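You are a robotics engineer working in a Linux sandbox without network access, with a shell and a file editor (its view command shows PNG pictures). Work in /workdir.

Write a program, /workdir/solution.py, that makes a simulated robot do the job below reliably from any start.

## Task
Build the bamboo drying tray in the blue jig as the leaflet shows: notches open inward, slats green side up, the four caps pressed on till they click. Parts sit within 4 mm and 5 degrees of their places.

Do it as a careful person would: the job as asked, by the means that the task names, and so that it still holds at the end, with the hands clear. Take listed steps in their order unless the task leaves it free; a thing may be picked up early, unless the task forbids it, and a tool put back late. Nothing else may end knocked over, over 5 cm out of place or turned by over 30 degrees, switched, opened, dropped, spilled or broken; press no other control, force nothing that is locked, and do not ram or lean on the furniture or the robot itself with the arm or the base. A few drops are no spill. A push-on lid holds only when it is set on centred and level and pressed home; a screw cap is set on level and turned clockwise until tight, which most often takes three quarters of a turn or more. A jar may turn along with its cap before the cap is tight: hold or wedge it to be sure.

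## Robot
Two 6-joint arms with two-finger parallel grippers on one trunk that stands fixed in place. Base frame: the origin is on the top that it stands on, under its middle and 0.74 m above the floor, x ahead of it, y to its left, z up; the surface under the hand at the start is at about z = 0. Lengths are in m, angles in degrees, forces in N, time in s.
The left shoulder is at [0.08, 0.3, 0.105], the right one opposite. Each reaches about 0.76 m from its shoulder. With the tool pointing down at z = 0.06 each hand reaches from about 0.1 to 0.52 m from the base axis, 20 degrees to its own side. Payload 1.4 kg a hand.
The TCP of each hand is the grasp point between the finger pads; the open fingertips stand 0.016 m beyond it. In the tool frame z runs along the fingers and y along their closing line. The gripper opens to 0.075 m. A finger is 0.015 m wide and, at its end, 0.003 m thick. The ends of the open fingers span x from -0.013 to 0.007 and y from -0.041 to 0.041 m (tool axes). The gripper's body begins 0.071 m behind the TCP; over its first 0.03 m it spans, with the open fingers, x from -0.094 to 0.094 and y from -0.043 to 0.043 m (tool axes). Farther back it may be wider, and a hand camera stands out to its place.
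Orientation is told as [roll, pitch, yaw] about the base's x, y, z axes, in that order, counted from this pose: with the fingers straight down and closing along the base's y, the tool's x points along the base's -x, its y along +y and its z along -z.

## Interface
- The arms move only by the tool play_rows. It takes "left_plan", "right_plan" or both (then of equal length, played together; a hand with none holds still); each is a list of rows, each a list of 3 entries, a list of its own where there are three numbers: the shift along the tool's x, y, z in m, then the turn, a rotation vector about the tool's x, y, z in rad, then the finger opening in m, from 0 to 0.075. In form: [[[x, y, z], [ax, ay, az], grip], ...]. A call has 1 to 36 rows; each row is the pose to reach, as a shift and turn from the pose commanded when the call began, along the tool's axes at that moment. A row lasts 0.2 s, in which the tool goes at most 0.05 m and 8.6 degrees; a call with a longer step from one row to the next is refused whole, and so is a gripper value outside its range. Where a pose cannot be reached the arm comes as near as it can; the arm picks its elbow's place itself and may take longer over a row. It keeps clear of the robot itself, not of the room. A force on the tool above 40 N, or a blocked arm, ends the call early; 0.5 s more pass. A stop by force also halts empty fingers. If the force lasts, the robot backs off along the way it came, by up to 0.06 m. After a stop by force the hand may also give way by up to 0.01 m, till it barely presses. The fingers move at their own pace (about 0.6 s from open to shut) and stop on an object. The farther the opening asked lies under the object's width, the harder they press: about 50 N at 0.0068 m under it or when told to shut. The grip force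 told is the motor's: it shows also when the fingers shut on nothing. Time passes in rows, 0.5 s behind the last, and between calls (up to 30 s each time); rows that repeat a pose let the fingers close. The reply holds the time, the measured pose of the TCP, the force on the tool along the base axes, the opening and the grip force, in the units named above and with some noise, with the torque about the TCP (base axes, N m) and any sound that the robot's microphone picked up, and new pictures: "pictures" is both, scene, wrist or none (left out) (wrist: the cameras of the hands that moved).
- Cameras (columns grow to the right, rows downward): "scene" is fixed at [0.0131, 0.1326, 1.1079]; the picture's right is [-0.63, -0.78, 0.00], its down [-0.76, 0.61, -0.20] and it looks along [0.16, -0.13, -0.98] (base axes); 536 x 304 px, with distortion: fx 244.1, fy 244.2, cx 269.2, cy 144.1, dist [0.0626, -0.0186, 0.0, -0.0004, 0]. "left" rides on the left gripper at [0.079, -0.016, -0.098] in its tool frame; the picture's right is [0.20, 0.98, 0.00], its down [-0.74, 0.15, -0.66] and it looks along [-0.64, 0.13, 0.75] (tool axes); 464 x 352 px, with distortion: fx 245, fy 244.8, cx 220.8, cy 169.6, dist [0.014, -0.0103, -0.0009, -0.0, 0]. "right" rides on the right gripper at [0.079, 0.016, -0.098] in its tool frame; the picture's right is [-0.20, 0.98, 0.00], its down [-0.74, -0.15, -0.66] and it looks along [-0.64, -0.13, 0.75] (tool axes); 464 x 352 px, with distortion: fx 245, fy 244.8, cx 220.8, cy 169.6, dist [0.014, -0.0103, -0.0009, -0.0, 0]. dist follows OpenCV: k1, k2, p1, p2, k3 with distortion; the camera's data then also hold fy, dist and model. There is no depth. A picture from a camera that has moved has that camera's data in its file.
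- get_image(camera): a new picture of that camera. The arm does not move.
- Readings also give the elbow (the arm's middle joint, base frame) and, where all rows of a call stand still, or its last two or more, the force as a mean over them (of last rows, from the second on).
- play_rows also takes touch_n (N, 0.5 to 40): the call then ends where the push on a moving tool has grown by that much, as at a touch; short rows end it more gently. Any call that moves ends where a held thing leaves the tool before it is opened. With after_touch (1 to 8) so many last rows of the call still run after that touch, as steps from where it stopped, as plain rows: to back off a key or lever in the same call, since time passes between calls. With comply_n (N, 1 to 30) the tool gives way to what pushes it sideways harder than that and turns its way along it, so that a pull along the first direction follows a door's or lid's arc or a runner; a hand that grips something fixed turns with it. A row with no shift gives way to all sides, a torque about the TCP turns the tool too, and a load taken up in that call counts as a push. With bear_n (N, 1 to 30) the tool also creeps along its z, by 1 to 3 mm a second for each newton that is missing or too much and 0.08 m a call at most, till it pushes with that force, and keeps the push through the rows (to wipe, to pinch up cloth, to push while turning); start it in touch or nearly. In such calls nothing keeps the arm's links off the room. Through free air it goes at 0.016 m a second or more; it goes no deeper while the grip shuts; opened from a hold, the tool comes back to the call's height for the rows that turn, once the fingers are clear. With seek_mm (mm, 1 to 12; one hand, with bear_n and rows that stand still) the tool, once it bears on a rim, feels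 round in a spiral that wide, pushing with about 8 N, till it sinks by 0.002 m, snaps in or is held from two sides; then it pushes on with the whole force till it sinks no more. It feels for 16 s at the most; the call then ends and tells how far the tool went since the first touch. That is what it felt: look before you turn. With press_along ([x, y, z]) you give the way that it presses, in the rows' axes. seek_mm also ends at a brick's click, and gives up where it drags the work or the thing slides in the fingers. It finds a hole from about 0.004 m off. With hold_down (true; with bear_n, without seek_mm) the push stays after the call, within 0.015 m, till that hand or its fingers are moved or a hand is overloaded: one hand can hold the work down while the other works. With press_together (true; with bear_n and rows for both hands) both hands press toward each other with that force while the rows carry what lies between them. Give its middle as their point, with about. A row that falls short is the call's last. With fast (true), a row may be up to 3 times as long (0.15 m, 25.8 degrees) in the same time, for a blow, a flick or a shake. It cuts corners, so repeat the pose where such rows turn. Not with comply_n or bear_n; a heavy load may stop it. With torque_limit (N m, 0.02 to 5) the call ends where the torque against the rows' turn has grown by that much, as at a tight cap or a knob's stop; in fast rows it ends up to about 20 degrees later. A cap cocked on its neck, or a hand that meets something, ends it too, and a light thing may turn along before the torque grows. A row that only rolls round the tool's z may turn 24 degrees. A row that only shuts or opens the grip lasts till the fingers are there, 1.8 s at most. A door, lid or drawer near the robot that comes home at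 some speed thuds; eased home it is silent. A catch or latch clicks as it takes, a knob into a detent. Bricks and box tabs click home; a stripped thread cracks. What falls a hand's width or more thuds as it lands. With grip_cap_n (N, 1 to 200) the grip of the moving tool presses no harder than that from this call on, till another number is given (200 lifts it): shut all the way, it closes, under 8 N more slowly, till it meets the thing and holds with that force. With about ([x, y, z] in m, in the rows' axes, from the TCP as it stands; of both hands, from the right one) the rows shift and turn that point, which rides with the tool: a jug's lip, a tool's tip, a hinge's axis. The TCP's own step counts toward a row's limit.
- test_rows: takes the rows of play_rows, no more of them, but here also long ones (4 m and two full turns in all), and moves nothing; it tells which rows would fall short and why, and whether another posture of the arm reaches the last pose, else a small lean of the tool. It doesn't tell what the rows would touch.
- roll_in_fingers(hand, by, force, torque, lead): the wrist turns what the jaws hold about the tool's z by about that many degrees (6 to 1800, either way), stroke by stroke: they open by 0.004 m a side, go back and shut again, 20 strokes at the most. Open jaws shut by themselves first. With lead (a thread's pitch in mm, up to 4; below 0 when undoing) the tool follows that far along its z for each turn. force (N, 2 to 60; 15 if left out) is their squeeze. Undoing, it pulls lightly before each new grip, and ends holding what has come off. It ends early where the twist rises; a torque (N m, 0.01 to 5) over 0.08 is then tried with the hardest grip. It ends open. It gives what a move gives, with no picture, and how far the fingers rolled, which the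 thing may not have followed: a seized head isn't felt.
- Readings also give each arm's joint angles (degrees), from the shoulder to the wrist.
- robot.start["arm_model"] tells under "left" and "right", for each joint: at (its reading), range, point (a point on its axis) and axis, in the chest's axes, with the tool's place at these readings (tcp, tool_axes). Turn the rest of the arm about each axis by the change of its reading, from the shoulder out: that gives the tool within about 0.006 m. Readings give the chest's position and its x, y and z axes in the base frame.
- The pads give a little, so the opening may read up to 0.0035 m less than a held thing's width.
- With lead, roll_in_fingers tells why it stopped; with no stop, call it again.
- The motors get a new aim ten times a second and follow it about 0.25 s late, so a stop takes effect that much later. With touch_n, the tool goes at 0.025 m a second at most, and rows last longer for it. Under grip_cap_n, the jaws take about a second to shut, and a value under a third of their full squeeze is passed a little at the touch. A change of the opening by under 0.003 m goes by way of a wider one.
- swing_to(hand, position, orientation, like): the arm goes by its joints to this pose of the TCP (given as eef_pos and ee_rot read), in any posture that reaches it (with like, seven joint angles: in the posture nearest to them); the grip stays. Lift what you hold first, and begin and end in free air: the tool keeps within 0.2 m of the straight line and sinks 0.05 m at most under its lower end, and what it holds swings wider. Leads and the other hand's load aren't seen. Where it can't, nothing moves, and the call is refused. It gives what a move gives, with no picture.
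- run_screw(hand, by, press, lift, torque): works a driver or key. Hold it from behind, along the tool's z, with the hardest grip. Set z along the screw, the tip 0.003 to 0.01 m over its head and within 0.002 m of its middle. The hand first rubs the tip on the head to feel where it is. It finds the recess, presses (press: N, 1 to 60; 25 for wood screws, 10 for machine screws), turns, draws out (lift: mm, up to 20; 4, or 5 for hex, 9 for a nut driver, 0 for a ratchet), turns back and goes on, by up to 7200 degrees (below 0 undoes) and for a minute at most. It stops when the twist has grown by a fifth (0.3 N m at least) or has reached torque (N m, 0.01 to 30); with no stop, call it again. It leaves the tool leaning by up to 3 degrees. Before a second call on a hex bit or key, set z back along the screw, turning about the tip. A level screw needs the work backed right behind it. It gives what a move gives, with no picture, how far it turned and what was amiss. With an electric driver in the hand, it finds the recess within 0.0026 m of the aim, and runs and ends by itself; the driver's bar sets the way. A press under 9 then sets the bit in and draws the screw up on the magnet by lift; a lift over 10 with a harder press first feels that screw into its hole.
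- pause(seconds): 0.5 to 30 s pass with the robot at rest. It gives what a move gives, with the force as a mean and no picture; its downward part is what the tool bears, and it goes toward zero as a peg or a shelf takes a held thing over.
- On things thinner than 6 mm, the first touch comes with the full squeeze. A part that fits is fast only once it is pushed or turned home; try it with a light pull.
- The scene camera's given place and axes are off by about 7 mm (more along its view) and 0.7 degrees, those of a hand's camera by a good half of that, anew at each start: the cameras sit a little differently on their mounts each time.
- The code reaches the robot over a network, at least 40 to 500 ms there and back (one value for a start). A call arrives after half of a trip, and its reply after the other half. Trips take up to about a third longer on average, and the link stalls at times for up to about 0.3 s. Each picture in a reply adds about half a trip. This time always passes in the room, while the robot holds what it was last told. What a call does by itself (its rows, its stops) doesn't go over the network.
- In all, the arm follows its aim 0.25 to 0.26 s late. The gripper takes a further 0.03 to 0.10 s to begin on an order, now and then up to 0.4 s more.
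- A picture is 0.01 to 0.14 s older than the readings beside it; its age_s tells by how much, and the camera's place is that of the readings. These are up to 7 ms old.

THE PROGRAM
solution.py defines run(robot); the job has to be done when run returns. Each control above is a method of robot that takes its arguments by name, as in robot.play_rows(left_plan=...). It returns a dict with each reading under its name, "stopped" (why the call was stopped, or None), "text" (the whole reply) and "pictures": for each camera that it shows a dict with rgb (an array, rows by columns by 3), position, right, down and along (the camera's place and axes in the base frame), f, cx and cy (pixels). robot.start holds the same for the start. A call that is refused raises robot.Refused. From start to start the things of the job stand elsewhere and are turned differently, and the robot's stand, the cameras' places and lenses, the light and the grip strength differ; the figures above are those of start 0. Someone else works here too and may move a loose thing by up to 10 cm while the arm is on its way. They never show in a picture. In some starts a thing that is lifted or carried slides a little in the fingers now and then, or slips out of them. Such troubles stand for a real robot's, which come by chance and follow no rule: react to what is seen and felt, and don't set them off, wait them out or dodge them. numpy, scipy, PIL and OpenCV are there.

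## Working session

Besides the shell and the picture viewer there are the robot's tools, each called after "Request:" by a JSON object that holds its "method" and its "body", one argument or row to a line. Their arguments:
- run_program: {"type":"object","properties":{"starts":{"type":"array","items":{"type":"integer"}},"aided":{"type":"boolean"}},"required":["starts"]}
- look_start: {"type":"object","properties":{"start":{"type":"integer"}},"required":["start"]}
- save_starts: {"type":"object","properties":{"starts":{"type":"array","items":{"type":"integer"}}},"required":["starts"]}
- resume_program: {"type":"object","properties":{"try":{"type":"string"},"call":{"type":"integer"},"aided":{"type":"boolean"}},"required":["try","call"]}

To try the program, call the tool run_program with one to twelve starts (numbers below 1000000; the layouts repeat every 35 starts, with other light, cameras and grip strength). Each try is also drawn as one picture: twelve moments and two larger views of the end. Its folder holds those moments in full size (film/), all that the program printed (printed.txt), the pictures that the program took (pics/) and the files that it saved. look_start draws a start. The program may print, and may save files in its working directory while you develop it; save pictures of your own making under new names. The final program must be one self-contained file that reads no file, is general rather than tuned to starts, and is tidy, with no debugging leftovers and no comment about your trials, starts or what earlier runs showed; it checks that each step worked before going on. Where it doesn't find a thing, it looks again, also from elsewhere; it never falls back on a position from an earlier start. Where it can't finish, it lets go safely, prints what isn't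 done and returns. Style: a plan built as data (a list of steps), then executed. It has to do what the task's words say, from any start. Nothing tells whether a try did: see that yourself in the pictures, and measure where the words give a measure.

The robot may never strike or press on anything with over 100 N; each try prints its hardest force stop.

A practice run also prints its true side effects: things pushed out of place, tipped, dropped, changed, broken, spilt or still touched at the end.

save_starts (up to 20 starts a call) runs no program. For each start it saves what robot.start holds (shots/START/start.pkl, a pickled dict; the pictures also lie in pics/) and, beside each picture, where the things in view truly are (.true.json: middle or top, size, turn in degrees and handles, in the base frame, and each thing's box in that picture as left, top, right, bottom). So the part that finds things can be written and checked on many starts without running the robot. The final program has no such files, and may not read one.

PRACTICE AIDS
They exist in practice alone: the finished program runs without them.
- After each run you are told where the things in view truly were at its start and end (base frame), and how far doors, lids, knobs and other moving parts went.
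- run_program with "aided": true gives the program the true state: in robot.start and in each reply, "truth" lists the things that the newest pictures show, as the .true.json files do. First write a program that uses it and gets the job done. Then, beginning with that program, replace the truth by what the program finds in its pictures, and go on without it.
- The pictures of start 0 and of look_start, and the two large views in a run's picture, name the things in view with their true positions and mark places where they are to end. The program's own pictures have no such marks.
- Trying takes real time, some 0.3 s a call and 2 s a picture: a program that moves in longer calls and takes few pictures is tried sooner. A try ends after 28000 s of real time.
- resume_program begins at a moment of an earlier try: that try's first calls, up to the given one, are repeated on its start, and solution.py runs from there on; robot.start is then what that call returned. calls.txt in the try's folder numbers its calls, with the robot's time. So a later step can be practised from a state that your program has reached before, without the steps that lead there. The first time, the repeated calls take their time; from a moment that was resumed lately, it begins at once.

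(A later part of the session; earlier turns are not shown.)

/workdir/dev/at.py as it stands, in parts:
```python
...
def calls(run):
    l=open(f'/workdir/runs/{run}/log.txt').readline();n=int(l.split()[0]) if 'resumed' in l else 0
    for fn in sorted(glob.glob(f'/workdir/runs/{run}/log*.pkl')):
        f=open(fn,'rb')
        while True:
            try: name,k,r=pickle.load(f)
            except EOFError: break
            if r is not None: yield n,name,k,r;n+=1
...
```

```bash
cd /workdir; for s in 38 43 45 48 54 55 60 62; do echo "=== $s"; awk '/STEP 20/{f=1} f' runs/017_start$s/log.txt | grep -E "STEP|fit the cap.*:|steady|bear|down|PRINT|width" | cut -c1-170 | grep -v "STOP" | head -70; done | head -230
```

```text
=== 38
 328   1536  2084| STEP 20 fit the cap at x = +0.072, y = -0.132 of the jig
 328   1536  2085| fit the cap at x = +0.072, y = -0.132 of the jig: fit right cost 0.1 form 0 tilt 10 at -0.001 opening 0.031 from [ 0.129 -0.153  0.   ]
 332   1555  2105|   width 0.0165
 335   1563  2122|   steady (np.float64(1.1), array([0.074, 0.096, 0.069]), 51)
 340   1589  2197|   down 0.5 [[-0.0, -0.6, 2.4], [-0.0, -0.6, 2.4]]
 343   1598  2225|   bear 7 [ 0.8 -0.2  0.9] lean [-1.   0.4] [  72.7 -132.1   76.5] False
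 346   1606  2251|   bear 12 [ 0.8 -1.2  0.8] lean [-1.7  0.9] [  72.5 -132.9   76.3] False
 349   1614  2276|   bear 9 [ 0.7 -1.2  0.7] lean [-1.2  0.7] [  72.6 -132.9   76.2] False
 352   1622  2298|   bear 16 [ 1.  -1.1  0.8] lean [-2.3  1.2] [  72.5 -132.7   76.2] False
 355   1631  2324|   bear 22 [ 0.7 -2.   0.6] lean [-2.9  1.6] [  72.1 -133.5   75.9] False
 358   1644  2337| PRINT While trying to fit the cap at x = +0.072, y = -0.132 of the jig: the cap did not click
 358   1644  2338| fit the cap at x = +0.072, y = -0.132 of the jig: press right cost 0.1 form 0 tilt 10 at -0.001 opening 0.027 from [ 0.074 -0.134  0.056]
 360   1651  2345|   steady (np.float64(1.1), array([0.074, 0.095, 0.069]), 51)
 365   1673  2387|   width 0.0164
 369   1682  2420|   bear 7 [1.4 0.9 0.7] lean [-0.9  0.2] [  73.8 -131.7   76.1] False
 372   1691  2451|   bear 12 [ 1.3 -0.1  0.6] lean [-1.6  0.6] [  73.5 -132.4   75.9] False
 375   1699  2477|   bear 9 [0.9 0.3 0.9] lean [-1.1  0.5] [  73.5 -132.2   76. ] False
 378   1707  2503|   bear 16 [1.1 0.6 0.8] lean [-1.7  0.8] [  73.6 -131.8   75.8] False
 381   1716  2528|   bear 22 [ 0.9 -0.6  0.6] lean [-2.7  1.2] [  73.1 -132.9   75.5] False
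 384   1728  2541| PRINT While trying to fit the cap at x = +0.072, y = -0.132 of the jig: the cap did not click
 384   1728  2541| fit the cap at x = +0.072, y = -0.132 of the jig: press right cost 0.1 form 0 tilt 10 at -0.001 opening 0.031 from [ 0.074 -0.133  0.056]
 386   1736  2548|   steady (np.float64(1.1), array([0.074, 0.095, 0.069]), 51)
 391   1758  2586|   width 0.0164
 395   1767  2615|   bear 7 [1.2 0.2 0.4] lean [-1.2  0.1] [  75.1 -133.    75.8] False
 398   1775  2638|   bear 12 [ 0.5 -1.1  0.6] lean [-1.7  0.6] [  74.4 -134.1   75.8] False
 401   1783  2660|   bear 9 [ 0.8 -0.3  0.8] lean [-0.9  0.4] [  74.9 -133.4   75.8] False
 404   1792  2680|   bear 16 [ 0.8 -1.   0.7] lean [-2.   0.8] [  74.6 -134.    75.7] False
 407   1800  2699|   bear 22 [ 1.1 -0.9  0.6] lean [-3.   1.3] [  74.6 -133.6   75.6] False
 410   1813  2708| PRINT Not done: no click was heard at the step to fit the cap at x = +0.072, y = -0.132 of the jig
 410   1813  2708| STEP 21 fit the cap at x = -0.072, y = -0.132 of the jig
 410   1813  2709| fit the cap at x = -0.072, y = -0.132 of the jig: fit right cost 0.4 form 0 tilt 10 at -0.001 opening 0.027 from [ 0.111 -0.023  0.001]
 412   1822  2717| PRINT While trying to fit the cap at x = -0.072, y = -0.132 of the jig: the cap is not where it was
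 421   1864  2759| fit the cap at x = -0.072, y = -0.132 of the jig: fit right cost 2.0 form 0 tilt 28 at -0.004 opening 0.031 from [ 0.265 -0.063  0.   ]
 426   1895  2784|   width 0.0165
 429   1905  2804|   steady (np.float64(1002.5), array([-0.073,  0.091,  0.071]), 20)
 431   1915  2823|   down 0.5 [[0.3, -0.3, 2.4], [0.3, -0.3, 2.4]]
 434   1923  2848|   bear 7 [-0.2  0.   1.5] lean [-0.5 -0.1] [ -71.9 -130.6   74.1] True
 436   1928  2853| STEP 22 fit the cap at x = +0.072, y = +0.132 of the jig
 436   1928  2855| fit the cap at x = +0.072, y = +0.132 of the jig: lay right cost 5.6 form 0 tilt 47 at -0.006 opening 0.031 from [ 0.312 -0.327 -0.   ]
 440   1949  2872|   width 0.0166
 447   1976  2909| fit the cap at x = +0.072, y = +0.132 of the jig: fit right cost 0.0 form 0 tilt 10 at -0.001 opening 0.031 from [-0.157  0.248  0.   ]
 451   1996  2926|   width 0.0165
 454   2005  2939|   steady None
 456   2015  2956|   down 0.5 [[0.4, 0.3, 2.3], [0.4, 0.3, 2.3]]
 459   2023  2981|   bear 7 [ 0.1 -0.   1.2] lean [-0.6 -0.3] [ 73.  131.4  76.6] True
 461   2027  2987| STEP 23 fit the cap at x = -0.072, y = +0.132 of the jig
 461   2027  2987| fit the cap at x = -0.072, y = +0.132 of the jig: drag right cost 4.3 form 1 tilt 10 at -0.001 opening 0.000 from [ 0.113 -0.023  0.   ]
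 472   2086  3059| fit the cap at x = -0.072, y = +0.132 of the jig: lay right cost 5.4 form 1 tilt 0 at -0.001 opening 0.022 from [ 0.116 -0.024 -0.   ]
 476   2115  3085|   width 0.0169
 482   2136  3119| fit the cap at x = -0.072, y = +0.132 of the jig: tip right cost 1.0 form 1 tilt 28 at 0.004 opening 0.031 from [ 0.029  0.297 -0.   ]
 486   2153  3137|   width 0.0169
 493   2179  3180| PRINT While trying to fit the cap at x = -0.072, y = +0.132 of the jig: the cap has to be looked for where it was laid down
 502   2224  3232| fit the cap at x = -0.072, y = +0.132 of the jig: tip right cost 1.0 form 1 tilt 28 at 0.004 opening 0.031 from [ 0.172 -0.045 -0.   ]
 507   2249  3257|   width 0.0165
 513   2269  3291| PRINT While trying to fit the cap at x = -0.072, y = +0.132 of the jig: the cap has to be looked for where it was laid down
 521   2311  3338| fit the cap at x = -0.072, y = +0.132 of the jig: tip right cost 1.0 form 1 tilt 28 at 0.004 opening 0.031 from [ 0.157  0.105 -0.   ]
 526   2341  3366|   width 0.0167
 533   2369  3405| PRINT While trying to fit the cap at x = -0.072, y = +0.132 of the jig: the cap has to be looked for where it was laid down
 540   2407  3447| fit the cap at x = -0.072, y = +0.132 of the jig: tip right cost 1.0 form 1 tilt 28 at 0.004 opening 0.031 from [ 0.173 -0.044  0.   ]
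 545   2439  3476|   width 0.0164
 551   2459  3507| PRINT While trying to fit the cap at x = -0.072, y = +0.132 of the jig: the cap has to be looked for where it was laid down
 559   2499  3558| fit the cap at x = -0.072, y = +0.132 of the jig: fit right cost 0.0 form 0 tilt 10 at -0.001 opening 0.031 from [0.154 0.105 0.   ]
 565   2531  3590|   width 0.0167
 568   2540  3606|   steady None
 570   2550  3623|   down 0.5 [[-0.1, 0.5, 1.0], [-0.1, 0.5, 1.0]]
 573   2558  3644|   bear 7 [0.8 0.5 0.3] lean [-0.2 -0.1] [-69.9 132.1  73.5] False
 576   2566  3665|   bear 12 [ 1.1 -0.   0.6] lean [-0.7 -0.2] [-69.6 131.5  73.7] False
 579   2575  3690|   bear 9 [0.9 0.1 0.7] lean [-0.7 -0.5] [-69.8 131.6  73.8] False
 582   2583  3715|   bear 16 [0.4 0.2 0.5] lean [-0.7 -0.4] [-70.2 131.7  73.6] False
 585   2591  3740|   bear 22 [0.9 0.7 0.9] lean [-1.3 -1. ] [-69.8 132.   73.9] False
=== 43
 360   1620  2264| STEP 20 fit the cap at x = +0.072, y = -0.132 of the jig
 360   1620  2265| fit the cap at x = +0.072, y = -0.132 of the jig: fit right cost 0.0 form 0 tilt 10 at -0.001 opening 0.031 from [ 0.207 -0.192  0.   ]
 365   1645  2291|   width 0.0165
 368   1654  2304|   steady (np.float64(0.6), array([0.073, 0.094, 0.071]), 28)
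 373   1678  2367|   down 0.5 [[0.5, 0.1, 2.5], [0.5, 0.1, 2.5]]
 376   1685  2392|   bear 7 [ 0.  -0.2  1.1] lean [-0.4  0.1] [  73.1 -132.6   75.4] True
 379   1696  2412| STEP 21 fit the cap at x = -0.072, y = -0.132 of the jig
 379   1696  2412| fit the cap at x = -0.072, y = -0.132 of the jig: fit right cost 0.4 form 0 tilt 10 at -0.001 opening 0.031 from [ 0.207 -0.127  0.   ]
 383   1712  2431|   width 0.0165
 386   1721  2450|   steady (np.float64(0.6), array([-0.071,  0.093,  0.071]), 28)
 391   1745  2519|   down 0.5 [[0.5, 0.3, 1.6], [0.5, 0.3, 1.6]]
 394   1752  2541|   bear 7 [ 0.9 -0.2  0.3] lean [-0.3  0.3] [ -71.1 -132.9   73.1] False
 397   1760  2563|   bear 12 [0.7 0.1 0.7] lean [-0.7  0.4] [ -71.3 -132.5   73.3] False
 400   1767  2583|   bear 9 [ 0.2 -0.   0.7] lean [-0.1  0.5] [ -71.7 -132.7   73.3] False
 403   1775  2605|   bear 16 [ 0.6 -0.1  0.6] lean [-1.3  0.7] [ -71.6 -132.6   73.2] False
 406   1782  2627|   bear 22 [ 0.6 -0.5  0.3] lean [-1.3  0.5] [ -71.6 -133.1   72.9] False
 409   1792  2642| PRINT While trying to fit the cap at x = -0.072, y = -0.132 of the jig: the cap did not click
 409   1792  2642| fit the cap at x = -0.072, y = -0.132 of the jig: press right cost 0.1 form 0 tilt 10 at -0.001 opening 0.027 from [-0.07  -0.133  0.056]
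 411   1802  2653|   steady (np.float64(0.9), array([-0.07 ,  0.095,  0.07 ]), 42)
 415   1819  2682|   width 0.0168
 419   1827  2704|   bear 7 [ 0.9 -1.4  0.8] lean [-0.4  0.5] [ -69.9 -134.8   76.2] False
 422   1834  2720|   bear 12 [ 0.9 -0.6  1.1] lean [-1.   0.4] [ -70.2 -134.    76.4] False
 425   1842  2736|   bear 9 [ 1.2 -0.8  1.2] lean [-0.8  0.4] [ -69.8 -134.1   76.4] False
 428   1849  2751|   bear 16 [ 1.1 -0.6  1.2] lean [-1.1  0.5] [ -70.  -133.8   76.4] False
 431   1856  2768|   bear 22 [ 0.8 -0.7  0.8] lean [-1.6  0.7] [ -70.5 -133.7   76. ] False
 434   1867  2778| PRINT While trying to fit the cap at x = -0.072, y = -0.132 of the jig: the cap did not click
 434   1867  2779| fit the cap at x = -0.072, y = -0.132 of the jig: press right cost 0.1 form 0 tilt 10 at -0.001 opening 0.031 from [-0.07  -0.133  0.056]
 436   1874  2787|   steady (np.float64(0.9), array([-0.069,  0.095,  0.07 ]), 42)
 440   1891  2817|   width 0.0165
 444   1899  2841|   bear 7 [ 1.  -0.8  1.7] lean [-0.4  0.3] [ -69.9 -133.9   76.8] False
 447   1906  2859|   bear 12 [ 1.3 -0.3  1.5] lean [-0.9  0.4] [ -69.8 -133.3   76.5] False
 450   1913  2876|   bear 9 [ 1.  -1.2  1.9] lean [-0.7  0.4] [ -70.  -134.1   76.9] False
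 453   1921  2894|   bear 16 [ 0.9 -0.7  1.1] lean [-1.2  0.7] [ -70.4 -133.4   76. ] False
 456   1928  2913|   bear 22 [ 0.8 -0.8  1.1] lean [-1.8  0.9] [ -70.6 -133.4   75.9] False
 459   1938  2922| PRINT Not done: no click was heard at the step to fit the cap at x = -0.072, y = -0.132 of the jig
 459   1938  2922| STEP 22 fit the cap at x = +0.072, y = +0.132 of the jig
 459   1938  2924| fit the cap at x = +0.072, y = +0.132 of the jig: fit right cost 0.0 form 0 tilt 10 at -0.001 opening 0.031 from [ 0.206  0.03  -0.   ]
 464   1963  2945|   width 0.0167
 467   1972  2959|   steady None
 469   1980  2978|   down 0.5 [[-0.2, -0.1, 2.0], [-0.2, -0.1, 2.0]]
 472   1988  3002|   bear 7 [0.2 0.1 0.8] lean [-0.7 -0.2] [ 72.2 130.7  75.6] True
 474   1992  3007| STEP 23 fit the cap at x = -0.072, y = +0.132 of the jig
 474   1992  3008| fit the cap at x = -0.072, y = +0.132 of the jig: fit right cost 0.3 form 0 tilt 20 at -0.001 opening 0.031 from [ 0.226 -0.249  0.   ]
 478   2010  3027|   width 0.0166
 481   2020  3046|   steady None
 484   2032  3070|   down 0.5 [[0.4, 0.4, 0.0], [0.4, 0.4, 0.0]]
 487   2040  3089|   bear 7 [ 0.9  1.6 -1.3] lean [-0.5 -0.7] [-71.2 130.6  73.1] False
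 490   2048  3115|   bear 12 [ 1.1  2.1 -1.6] lean [-0.9 -1.3] [-71.2 130.9  72.6] False
 493   2055  3138|   bear 9 [ 1.2  2.1 -1.2] lean [-0.6 -0.7] [-71.  131.3  73. ] False
 496   2063  3160|   bear 16 [ 1.4  2.  -1.5] lean [-1.2 -1.5] [-70.9 131.1  72.6] False
 499   2071  3186|   bear 22 [ 1.1  3.3 -1.5] lean [-1.7 -2.2] [-71.3 132.3  72.5] False
 501   2075  3196| PRINT While trying to fit the cap at x = -0.072, y = +0.132 of the jig: the cap did not click
 501   2075  3196| fit the cap at x = -0.072, y = +0.132 of the jig: press left cost 0.8 form 0 tilt 10 at 0.001 opening 0.024 from [-0.069  0.135  0.054]
 504   2092  3214|   steady None
 506   2098  3222|   width 0.0171
 510   2110  3262|   bear 7 [0.6 1.3 2. ] lean [0.  0.8] [-69.5 134.9  76.9] False
 513   2117  3288|   bear 12 [1.2 1.2 2.3] lean [-1.3  1.9] [-69.3 135.   77.2] False
 516   2125  3309|   bear 9 [0.8 1.1 2.5] lean [-1.3  1.3] [-69.7 134.7  77.5] False
 519   2132  3330|   bear 16 [1.1 1.3 2.1] lean [-1.8  2.1] [-69.7 135.1  77. ] False
 522   2140  3353|   bear 22 [0.8 1.  2.1] lean [-2.2  2.7] [-70.2 134.9  77. ] False
 524   2144  3360| PRINT While trying to fit the cap at x = -0.072, y = +0.132 of the jig: the cap did not click
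 524   2144  3361| fit the cap at x = -0.072, y = +0.132 of the jig: press right cost 0.0 form 0 tilt 10 at -0.001 opening 0.031 from [-0.07   0.133  0.057]
 527   2161  3378|   steady None
 529   2167  3384|   width 0.0166
 533   2176  3405|   bear 7 [ 1.5 -1.1  1. ] lean [-0.6  0.2] [-69.3 130.6  77.5] False
 536   2183  3422|   bear 12 [ 1.6 -0.2  0.3] lean [-1.2 -0.6] [-69.4 131.1  77. ] False
 539   2191  3440|   bear 9 [ 1.2 -0.1  1. ] lean [-1.1 -0.5] [-69.7 131.1  77.8] False
 542   2198  3460|   bear 16 [ 2.1 -0.4  0.3] lean [-1.5 -1.1] [-68.9 130.5  77.2] False
 545   2206  3482|   bear 22 [ 1.8 -0.   0.4] lean [-1.9 -1.5] [-69.4 130.7  77.4] False
 547   2210  3487| PRINT Not done: no click was heard at the step to fit the cap at x = -0.072, y = +0.132 of the jig
=== 45
 408   1846  2374| STEP 20 fit the cap at x = +0.072, y = -0.132 of the jig
 408   1846  2375| fit the cap at x = +0.072, y = -0.132 of the jig: fit right cost 0.1 form 0 tilt 10 at -0.001 opening 0.031 from [ 0.03  -0.291  0.   ]
 413   1868  2397|   width 0.0173
 416   1876  2412| PRINT While trying to fit the cap at x = +0.072, y = -0.132 of the jig: the cap does not sit in the fingers as it was taken
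 421   1894  2439| fit the cap at x = +0.072, y = -0.132 of the jig: fit right cost 0.1 form 0 tilt 10 at -0.001 opening 0.031 from [ 0.137 -0.087  0.   ]
 425   1910  2455|   width 0.0171
 428   1918  2468|   steady (np.float64(0.7), array([0.072, 0.092, 0.071]), 28)
 433   1942  2530|   down 0.5 [[-1.9, 0.1, -1.6], [-1.9, 0.1, -1.6]]
 436   1952  2560|   bear 7 [-0.8 -0.5 -3. ] lean [-0.5 -0.1] [  71.3 -132.2   77.2] False
 439   1960  2583|   bear 12 [-1.1 -1.2 -2.9] lean [-0.3  0. ] [  71.4 -132.7   77.3] False
 442   1968  2609|   bear 9 [-0.6 -0.3 -2.9] lean [-0.6  0.1] [  71.4 -131.7   77.4] False
 445   1976  2632|   bear 16 [-0.7 -1.6 -3.3] lean [-1.2  0.3] [  71.1 -132.9   76.9] False
 448   1984  2657|   bear 22 [-0.5 -1.8 -3.8] lean [-1.8  0.3] [  71.  -132.9   76.6] True
 451   1995  2671| STEP 21 fit the cap at x = -0.072, y = -0.132 of the jig
 451   1995  2672| fit the cap at x = -0.072, y = -0.132 of the jig: fit right cost 3.0 form 0 tilt 28 at -0.003 opening 0.031 from [ 0.274 -0.27  -0.   ]
 455   2013  2685|   width 0.0166
 458   2023  2698|   steady (np.float64(1.3), array([-0.067,  0.095,  0.069]), 51)
 464   2051  2746|   down 0.5 [[0.2, 0.6, 1.3], [0.2, 0.6, 1.3]]
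 467   2058  2767|   bear 7 [0.9 0.1 0.5] lean [-0.3  0.2] [ -71.1 -129.5   77.1] False
 470   2066  2789|   bear 12 [ 0.7 -0.6  0.5] lean [-0.8  0.3] [ -71.4 -130.2   77.1] False
 473   2073  2809|   bear 9 [ 0.7 -0.9  0.6] lean [-0.6  0.1] [ -71.4 -130.5   77.2] False
 476   2081  2828|   bear 16 [ 0.8 -1.   0.3] lean [-1.1  0.5] [ -71.5 -130.7   76.8] False
 479   2089  2847|   bear 22 [ 1. -1. -0.] lean [-1.4  0.5] [ -71.4 -130.7   76.4] False
 482   2099  2857| PRINT While trying to fit the cap at x = -0.072, y = -0.132 of the jig: the cap did not click
 482   2099  2857| fit the cap at x = -0.072, y = -0.132 of the jig: press right cost 0.2 form 0 tilt 10 at 0.000 opening 0.027 from [-0.07  -0.133  0.055]
 484   2111  2868|   steady (np.float64(0.9), array([-0.07 ,  0.095,  0.07 ]), 42)
 488   2127  2896|   width 0.0165
 492   2135  2921|   bear 7 [ 0.5 -0.2  0.3] lean [-0.3 -0.1] [ -70.1 -132.5   75. ] False
 495   2143  2942|   bear 12 [ 0.4 -0.1  0.6] lean [-0.3  0. ] [ -70.1 -132.2   75.2] False
 498   2150  2963|   bear 9 [ 0.5 -0.3  0.5] lean [-0.5  0.1] [ -70.1 -132.3   75. ] False
 501   2158  2984|   bear 16 [ 0.2 -0.5  0.5] lean [-0.8  0. ] [ -70.4 -132.5   74.9] False
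 504   2166  3006|   bear 22 [ 0.4 -0.6 -0.1] lean [-1.4  0.3] [ -70.5 -132.3   74.3] False
 507   2176  3021| PRINT While trying to fit the cap at x = -0.072, y = -0.132 of the jig: the cap did not click
 507   2176  3021| fit the cap at x = -0.072, y = -0.132 of the jig: press right cost 0.2 form 0 tilt 10 at 0.000 opening 0.027 from [-0.07  -0.133  0.055]
 509   2183  3029|   steady (np.float64(0.9), array([-0.07 ,  0.095,  0.071]), 42)
 513   2199  3060|   width 0.0166
 517   2207  3087|   bear 7 [0.  0.2 0.8] lean [-0.3  0.3] [ -70.5 -132.7   75.6] False
 520   2215  3112|   bear 12 [ 0.2 -0.2  0.9] lean [0. 0.] [ -70.2 -133.1   75.6] False
 523   2222  3133|   bear 9 [ 0.2 -0.5  1. ] lean [-0.3  0.1] [ -70.4 -133.2   75.7] False
 526   2230  3158|   bear 16 [0.4 0.4 0.8] lean [-1.1  0.2] [ -70.5 -132.2   75.4] False
 529   2238  3180|   bear 22 [ 0.4 -0.5  0.4] lean [-1.2  0.2] [ -70.4 -133.1   74.9] False
 532   2248  3191| PRINT Not done: no click was heard at the step to fit the cap at x = -0.072, y = -0.132 of the jig
 532   2248  3191| STEP 22 fit the cap at x = +0.072, y = +0.132 of the jig
 532   2248  3194| fit the cap at x = +0.072, y = +0.132 of the jig: lay right cost 3.2 form 0 tilt 36 at -0.005 opening 0.031 from [ 0.322 -0.278 -0.   ]
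 537   2270  3216|   width 0.0168
 543   2291  3250| fit the cap at x = +0.072, y = +0.132 of the jig: fit right cost 0.1 form 0 tilt 10 at -0.000 opening 0.031 from [-0.036 -0.287  0.   ]
 547   2309  3267|   width 0.017
 550   2319  3283| PRINT While trying to fit the cap at x = +0.072, y = +0.132 of the jig: the cap does not sit in the fingers as it was taken
 555   2339  3311| fit the cap at x = +0.072, y = +0.132 of the jig: fit right cost 0.1 form 0 tilt 10 at 0.000 opening 0.031 from [ 0.067  0.202 -0.   ]
 561   2364  3333|   width 0.0165
 564   2373  3350| PRINT While trying to fit the cap at x = +0.072, y = +0.132 of the jig: the cap does not sit in the fingers as it was taken
 569   2390  3375| fit the cap at x = +0.072, y = +0.132 of the jig: fit right cost 0.1 form 0 tilt 10 at 0.000 opening 0.031 from [0.062 0.202 0.   ]
 574   2408  3388|   width 0.0166
 577   2416  3399|   steady None
 581   2433  3424|   down 0.5 [[-0.6, 0.0, 1.6], [-0.6, 0.0, 1.6]]
 584   2441  3441|   bear 7 [-0.3  0.6  0.4] lean [-0.5 -0.3] [ 73.5 131.8  76.1] False
 587   2448  3462|   bear 12 [0.2 0.  0.7] lean [-1.1 -0.7] [ 73.7 131.1  76.4] False
 590   2456  3481|   bear 9 [ 0.3 -0.1  1. ] lean [-0.8 -0.7] [ 73.9 131.   76.7] False
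 593   2464  3501|   bear 16 [ 0.3 -0.6  1. ] lean [-1.5 -1.1] [ 73.7 130.4  76.7] False
 596   2471  3524|   bear 22 [0.6 0.8 0.1] lean [-2.2 -1.7] [ 73.7 131.5  75.7] False
 598   2475  3530| PRINT While trying to fit the cap at x = +0.072, y = +0.132 of the jig: the cap did not click
 598   2475  3530| fit the cap at x = +0.072, y = +0.132 of the jig: press right cost 0.1 form 0 tilt 10 at 0.000 opening 0.027 from [0.075 0.132 0.055]
 600   2483  3538|   steady None
 602   2489  3546|   width 0.0165
 606   2497  3568|   bear 7 [1.2 0.4 0.3] lean [-0.6 -0.1] [ 74.1 131.2  75.2] False
 609   2504  3589|   bear 12 [1.4 0.2 0.1] lean [-1.4 -0.9] [ 74.1 130.8  74.9] False
 612   2512  3609|   bear 9 [1.5 0.3 0.2] lean [-1.  -0.8] [ 74.2 130.9  75. ] False
 615   2520  3631|   bear 16 [1.2 0.5 0.2] lean [-1.6 -1. ] [ 73.9 131.1  75. ] False
 618   2528  3655|   bear 22 [ 0.8  1.4 -0.1] lean [-1.8 -1.4] [ 73.5 131.9  74.6] False
 620   2532  3660| PRINT While trying to fit the cap at x = +0.072, y = +0.132 of the jig: the cap did not click
=== 48
 326   1475  1932| STEP 20 fit the cap at x = +0.072, y = -0.132 of the jig
 326   1475  1934| fit the cap at x = +0.072, y = -0.132 of the jig: fit right cost 0.0 form 0 tilt 10 at -0.001 opening 0.031 from [ 0.141 -0.096  0.   ]
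 332   1514  1970|   width 0.0167
 335   1522  1984|   steady (np.float64(0.7), array([0.071, 0.09 , 0.071]), 20)
 340   1544  2054|   down 0.5 [[0.3, 0.3, 3.5], [0.3, 0.3, 3.5]]
 343   1552  2080|   bear 7 [-0.6 -0.4  0.6] lean [-0.2 -0. ] [  73.4 -131.4   76.9] False
 346   1560  2108|   bear 12 [ 0.3 -0.   0.7] lean [-0.7 -0.2] [  74.1 -131.1   77. ] False
 349   1568  2133|   bear 9 [0.  0.8 0.5] lean [-0.4 -0. ] [  74.1 -130.2   76.7] False
 352   1576  2159|   bear 16 [0.5 0.4 0.5] lean [-1.4 -0.6] [  74.2 -130.8   76.7] False
 355   1584  2186|   bear 22 [0.6 0.4 0.4] lean [-1.7 -0.7] [  74.1 -130.9   76.5] False
 358   1593  2201| PRINT While trying to fit the cap at x = +0.072, y = -0.132 of the jig: the cap did not click
 358   1593  2201| fit the cap at x = +0.072, y = -0.132 of the jig: press right cost 0.1 form 0 tilt 10 at -0.001 opening 0.027 from [ 0.074 -0.131  0.056]
 360   1600  2209|   steady (np.float64(0.6), array([0.071, 0.091, 0.071]), 20)
 364   1616  2244|   width 0.0163
 368   1625  2273|   bear 7 [0.4 0.3 0.2] lean [-0.8 -0.4] [  73.  -131.2   76.9] False
 371   1632  2300|   bear 12 [ 0.1 -0.1  0.5] lean [-1.1 -0.5] [  72.7 -131.6   77.1] False
```

```bash
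cd /workdir; cat dev/raw.py; cat dev/at.py; sed -n '/^ 335 /,/^ 358 /p' runs/017_start38/log.txt | cut -c1-260 | grep -v "try\|patch" | head -90
```

```text
"""raw.py RUN a b [full]: readings of calls a..b"""
import sys,pickle,numpy as np
run=sys.argv[1];a,b=int(sys.argv[2]),int(sys.argv[3])
l=open(f'/workdir/runs/{run}/log.txt').readline();n=int(l.split()[0]) if 'resumed' in l else 0
f=open(f'/workdir/runs/{run}/log.pkl','rb')
while n<=b:
    try: name,k,r=pickle.load(f)
    except EOFError: break
    if r is None: continue
    if n>=a:
        s='left' if 'left_plan' in k or k.get('hand')=='left' else 'right'
        extra={x:v for x,v in k.items() if 'plan' not in x and x not in('position','orientation','like','hand','pictures')}
        print(n,name,s,r.get('time_s'),r.get(s+'_eef_pos'),r.get(s+'_ee_rot'),r.get(s+'_wrist_force'),r.get(s+'_gripper_width'),r.get(s+'_grasp_force'),extra,'|',r['text'].split('time_s')[0].strip()[:200],'|',r['text'].split('chest axes')[-1].split('\n',1)[-1][:200].replace('\n',' / ') )
        if len(sys.argv)>4: print(r['text'])
    n+=1
"""at(run,N): the job as it stood at the look after call N (replayed from the last checkpoint with the run's own core)"""
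import sys,glob,pickle,importlib.util,os
os.environ['OPENBLAS_NUM_THREADS']='1'
import numpy as np
class End(BaseException): pass
class Refused(Exception): pass
def calls(run):
    l=open(f'/workdir/runs/{run}/log.txt').readline();n=int(l.split()[0]) if 'resumed' in l else 0
    for fn in sorted(glob.glob(f'/workdir/runs/{run}/log*.pkl')):
        f=open(fn,'rb')
        while True:
            try: name,k,r=pickle.load(f)
            except EOFError: break
            if r is not None: yield n,name,k,r;n+=1
class R:
    Refused=Refused
    def __init__(s,run,n0,stop):
        s.it=calls(run);s.n=n0;s.stop=stop
        for n,_,_,r in s.it:
            if n==0 or not hasattr(s,'start'): s.start=r
            if n>=n0: break
    def __getattr__(s,name):
        if name.startswith('_') or name=='start': raise AttributeError(name)
        def f(**k):
            if s.n>=s.stop: raise End
            s.n,nm,k0,r=next(s.it)
            assert nm==name,(s.n,nm,name)
            return r
        return f
def core_of(run):
    sp=importlib.util.spec_from_file_location('core',f'/workdir/runs/{run}/core_used.py');C=importlib.util.module_from_spec(sp);sys.modules['core']=C;sp.loader.exec_module(C);return C
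def at(run,N,C=None,method='look',verbose=False):
    C=C or core_of(run);C.log=(lambda *a,quiet=False:quiet or print(*a)) if verbose else lambda *a,**k:None
    cks=[(int(os.path.basename(f).split('_')[2][4:]),f) for f in glob.glob(f'/workdir/runs/{run}/ckpt_*')]
    n0,fn=max([c for c in cks if c[0]<N or c[0]==0],default=(0,None));r=R(run,n0,N+(method!='look')*999)
    class U(pickle.Unpickler):
        def persistent_load(s,i): return r if i=='R' else C.FORMS[i[0]][i[1]]
    got=[];cls=C.Eyes if hasattr(C.Eyes,method) else C.Job;orig=getattr(cls,method)
    def look(self,*a,**k):
        if r.n>=N: got.append((a,k));raise End
        return orig(self,*a,**k)
    setattr(cls,method,look)
    try:
        job=U(open(fn,'rb')).load();job.run(C.make_plan()[int(os.path.basename(fn).split('_')[1]):])
    except End: pass
    setattr(cls,method,orig)
    return C,job,got[0] if got else None
 335   1563  2122|    look 0.83 [0.73] took 0 26
 335   1563  2122|    in hand [-0.  -0.  -0.2 -0.   0.   0. ]
 335   1563  2122|   steady (np.float64(1.1), array([0.074, 0.096, 0.069]), 51)
 336   1571  2138|    look 0.81 [0.73, 0.5] took 0 95
 337   1576  2150|    settle [-0.02 -0.07 -0.54 -0.01 -0.18 -0.04] [ 0.2 -1.7  4.4]
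 338   1580  2167|    settle [ 0.03 -0.02  0.15 -0.02 -0.05  0.28] [ 0.1  0.5 -0.3]
 338   1580  2167|    look 0.77 [0.73] took 0 27
 338   1580  2167|    in hand [ 0.  0. -0. -0.  0.  0.]
 338   1580  2167|   miss [[0.0, 1.8, -0.4], [0.0, 1.8, -0.4]]
 339   1585  2181|    settle [-0.05  0.13 -0.01  0.07  0.07 -0.13] [-0.3 -0.  -0.7]
 339   1585  2181|   miss [[-0.3, 0.0, -0.7], [-0.3, 0.0, -0.7]]
 340   1589  2197|    settle [-0.01 -0.2  -0.11  0.06 -0.08 -0.09] [ 0.7 -0.6  1.9]
 340   1589  2197|    look 0.77 [0.76] took 0 27
 340   1589  2197|    in hand [ 0.   0.  -0.1 -0.   0.   0. ]
 340   1589  2197|   down 0.5 [[-0.0, -0.6, 2.4], [-0.0, -0.6, 2.4]]
 341   1592  2208|    settle [-0.12 -0.16  0.23 -0.05 -0.03  0.03] [-0.9 -0.4 -0. ]
 341   1592  2208|    look 0.76 [0.76] took 0 27
 341   1592  2208|    in hand [ 0.1  0.  -0.  -0.   0.   0. ]
 342   1596  2222|    STOP False  : [[1.0, 0.0, 0.0001], [0.0, 1.0, -0.0001], [-0.0001, 0.0001, 1.0]]
 343   1598  2225|   bear 7 [ 0.8 -0.2  0.9] lean [-1.   0.4] [  72.7 -132.1   76.5] False
 344   1601  2235|    settle [ 0.08 -0.43  0.14  0.03 -0.17  0.11] [-0.4  0.3  2.1]
 344   1601  2235|    look 0.77 [0.77] took 0 27
 344   1601  2235|    in hand [ 0.1  0.  -0.  -0.   0.1  0. ]
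 345   1605  2247|    STOP False  : [[1.0, 0.0, 0.0002], [0.0, 1.0, -0.0002], [-0.0002, 0.0002, 1.0]]
 346   1606  2251|   bear 12 [ 0.8 -1.2  0.8] lean [-1.7  0.9] [  72.5 -132.9   76.3] False
 347   1609  2260|    settle [ 0.1  -0.39 -0.07  0.04 -0.24 -0.13] [ 0.4 -0.2  2.8]
 347   1609  2260|    look 0.76 [0.78] took 0 27
 347   1609  2260|    in hand [ 0.  -0.  -0.1 -0.   0.1  0. ]
 348   1613  2272|    STOP False  : [[1.0, 0.0, 0.0001], [0.0, 1.0, -0.0001], [-0.0001, 0.0001, 1.0]]
 349   1614  2276|   bear 9 [ 0.7 -1.2  0.7] lean [-1.2  0.7] [  72.6 -132.9   76.2] False
 350   1617  2285|    settle [ 0.13 -0.21 -0.04  0.1  -0.34 -0.19] [-0.1 -0.1  1.5]
 350   1617  2285|    look 0.77 [0.73] took 0 20
 350   1617  2285|    in hand [-0.  -0.  -0.1 -0.   0.   0. ]
 351   1621  2294|    STOP False  : [[1.0, 0.0, 0.0002], [0.0, 1.0, -0.0002], [-0.0002, 0.0002, 1.0]]
 352   1622  2298|   bear 16 [ 1.  -1.1  0.8] lean [-2.3  1.2] [  72.5 -132.7   76.2] False
 353   1626  2307|    settle [ 0.11 -0.18 -0.22  0.06 -0.39 -0.22] [ 0.7 -0.8  2.1]
 353   1626  2307|    look 0.77 [0.77] took 0 27
 353   1626  2307|    in hand [ 0.2  0.  -0.1 -0.   0.1  0. ]
 354   1630  2318|    STOP False  : [[1.0, 0.0, 0.0003], [0.0, 1.0, -0.0003], [-0.0003, 0.0003, 1.0]]
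 355   1631  2324|   bear 22 [ 0.7 -2.   0.6] lean [-2.9  1.6] [  72.1 -133.5   75.9] False
 357   1635  2330|    settle [ 0.07  0.34  0.41 -0.07 -0.22 -0.05] [-1.5  0.4 -3.9]
```

```bash
cd /workdir/dev; cat > c1.py <<'EOF'
import sys,pickle,glob
from at import calls
for s in sys.argv[1:]:
    C=calls(s)
    for n,c in enumerate(C):
        r=c[-1] if not isinstance(c,dict) else c
        if n==1: print(type(c),[type(x) for x in c] if not isinstance(c,dict) else c.keys())
        rep=[x for x in c if isinstance(x,dict) and 'text' in x]
        if rep and (rep[0].get('heard') or 'heard' in rep[0]['text']): print(s,n,rep[0]['time_s'],rep[0].get('heard'))
EOF
python3 c1.py 017_start38 017_start43 017_start62 017_start60 2>&1 | head -80
```

```text
<class 'tuple'> [<class 'int'>, <class 'str'>, <class 'dict'>, <class 'dict'>]
017_start38 433 1922.1 snap
017_start38 458 2021.8 snap
<class 'tuple'> [<class 'int'>, <class 'str'>, <class 'dict'>, <class 'dict'>]
017_start43 375 1684.0 snap
017_start43 471 1986.9 snap
<class 'tuple'> [<class 'int'>, <class 'str'>, <class 'dict'>, <class 'dict'>]
017_start62 393 1796.8 snap
017_start62 409 1864.2 snap
017_start62 425 1926.4 snap
017_start62 437 1973.7 snap
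<class 'tuple'> [<class 'int'>, <class 'str'>, <class 'dict'>, <class 'dict'>]
017_start60 391 1652.1 snap
017_start60 407 1713.1 snap
```

```bash
cd /workdir/dev; cat > c2.py <<'EOF'
import sys,pickle,glob
from at import calls
import numpy as np
run,a,b=sys.argv[1],int(sys.argv[2]),int(sys.argv[3])
for n,name,k,r in calls(run):
    if n>b: break
    if n<a: continue
    s='left' if 'left_plan' in k or k.get('hand')=='left' else 'right'
    t=r.get('truth') or []
    if n==a and len(sys.argv)>4: print(t[:2])
    def f(x): return x['name'].split()[-1][:4]+str([round(v*1000,1) for v in x.get('middle',x.get('top'))])
    print(n,name[:5],s[0],r.get('time_s'),k.get('bear_n',''),r.get('heard') or '',r.get(s+'_eef_pos'),r.get(s+'_wrist_force'),' '.join(f(x) for x in t if 'slat' not in x['name']))
EOF
python3 c2.py 017_start38 335 358 v
```

```text
[{'name': 'pinned foot batten', 'centre': [0.333, -0.173, 0.04], 'size': [0.024, 0.18, 0.055], 'yaw': -90.0, 'tilt': 0, 'foot_top_z': [0.012, 0.067]}, {'name': 'notched rail', 'centre': [0.405, -0.306, 0.035], 'size': [0.29, 0.022, 0.018], 'yaw': 90.0, 'tilt': 0, 'foot_top_z': [0.026, 0.044]}]Traceback (most recent call last):
  File "/workdir/dev/c2.py", line 12, in <module>
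    print(n,name[:5],s[0],r.get('time_s'),k.get('bear_n',''),r.get('heard') or '',r.get(s+'_eef_pos'),r.get(s+'_wrist_force'),' '.join(f(x) for x in t if 'slat' not in x['name']))
                                                                                                                              ~~~~~~~~^^^^^^^^^^^^^^^^^^^^^^^^^^^^^^^^^^^^^^^^^^^^
  File "/workdir/dev/c2.py", line 12, in <genexpr>
    print(n,name[:5],s[0],r.get('time_s'),k.get('bear_n',''),r.get('heard') or '',r.get(s+'_eef_pos'),r.get(s+'_wrist_force'),' '.join(f(x) for x in t if 'slat' not in x['name']))
                                                                                                                                       ~^^^
  File "/workdir/dev/c2.py", line 11, in f
    def f(x): return x['name'].split()[-1][:4]+str([round(v*1000,1) for v in x.get('middle',x.get('top'))])
                                                                             ~~~~~^^^^^^^^^^^^^^^^^^^^^^^
TypeError: 'NoneType' object is not iterable
```

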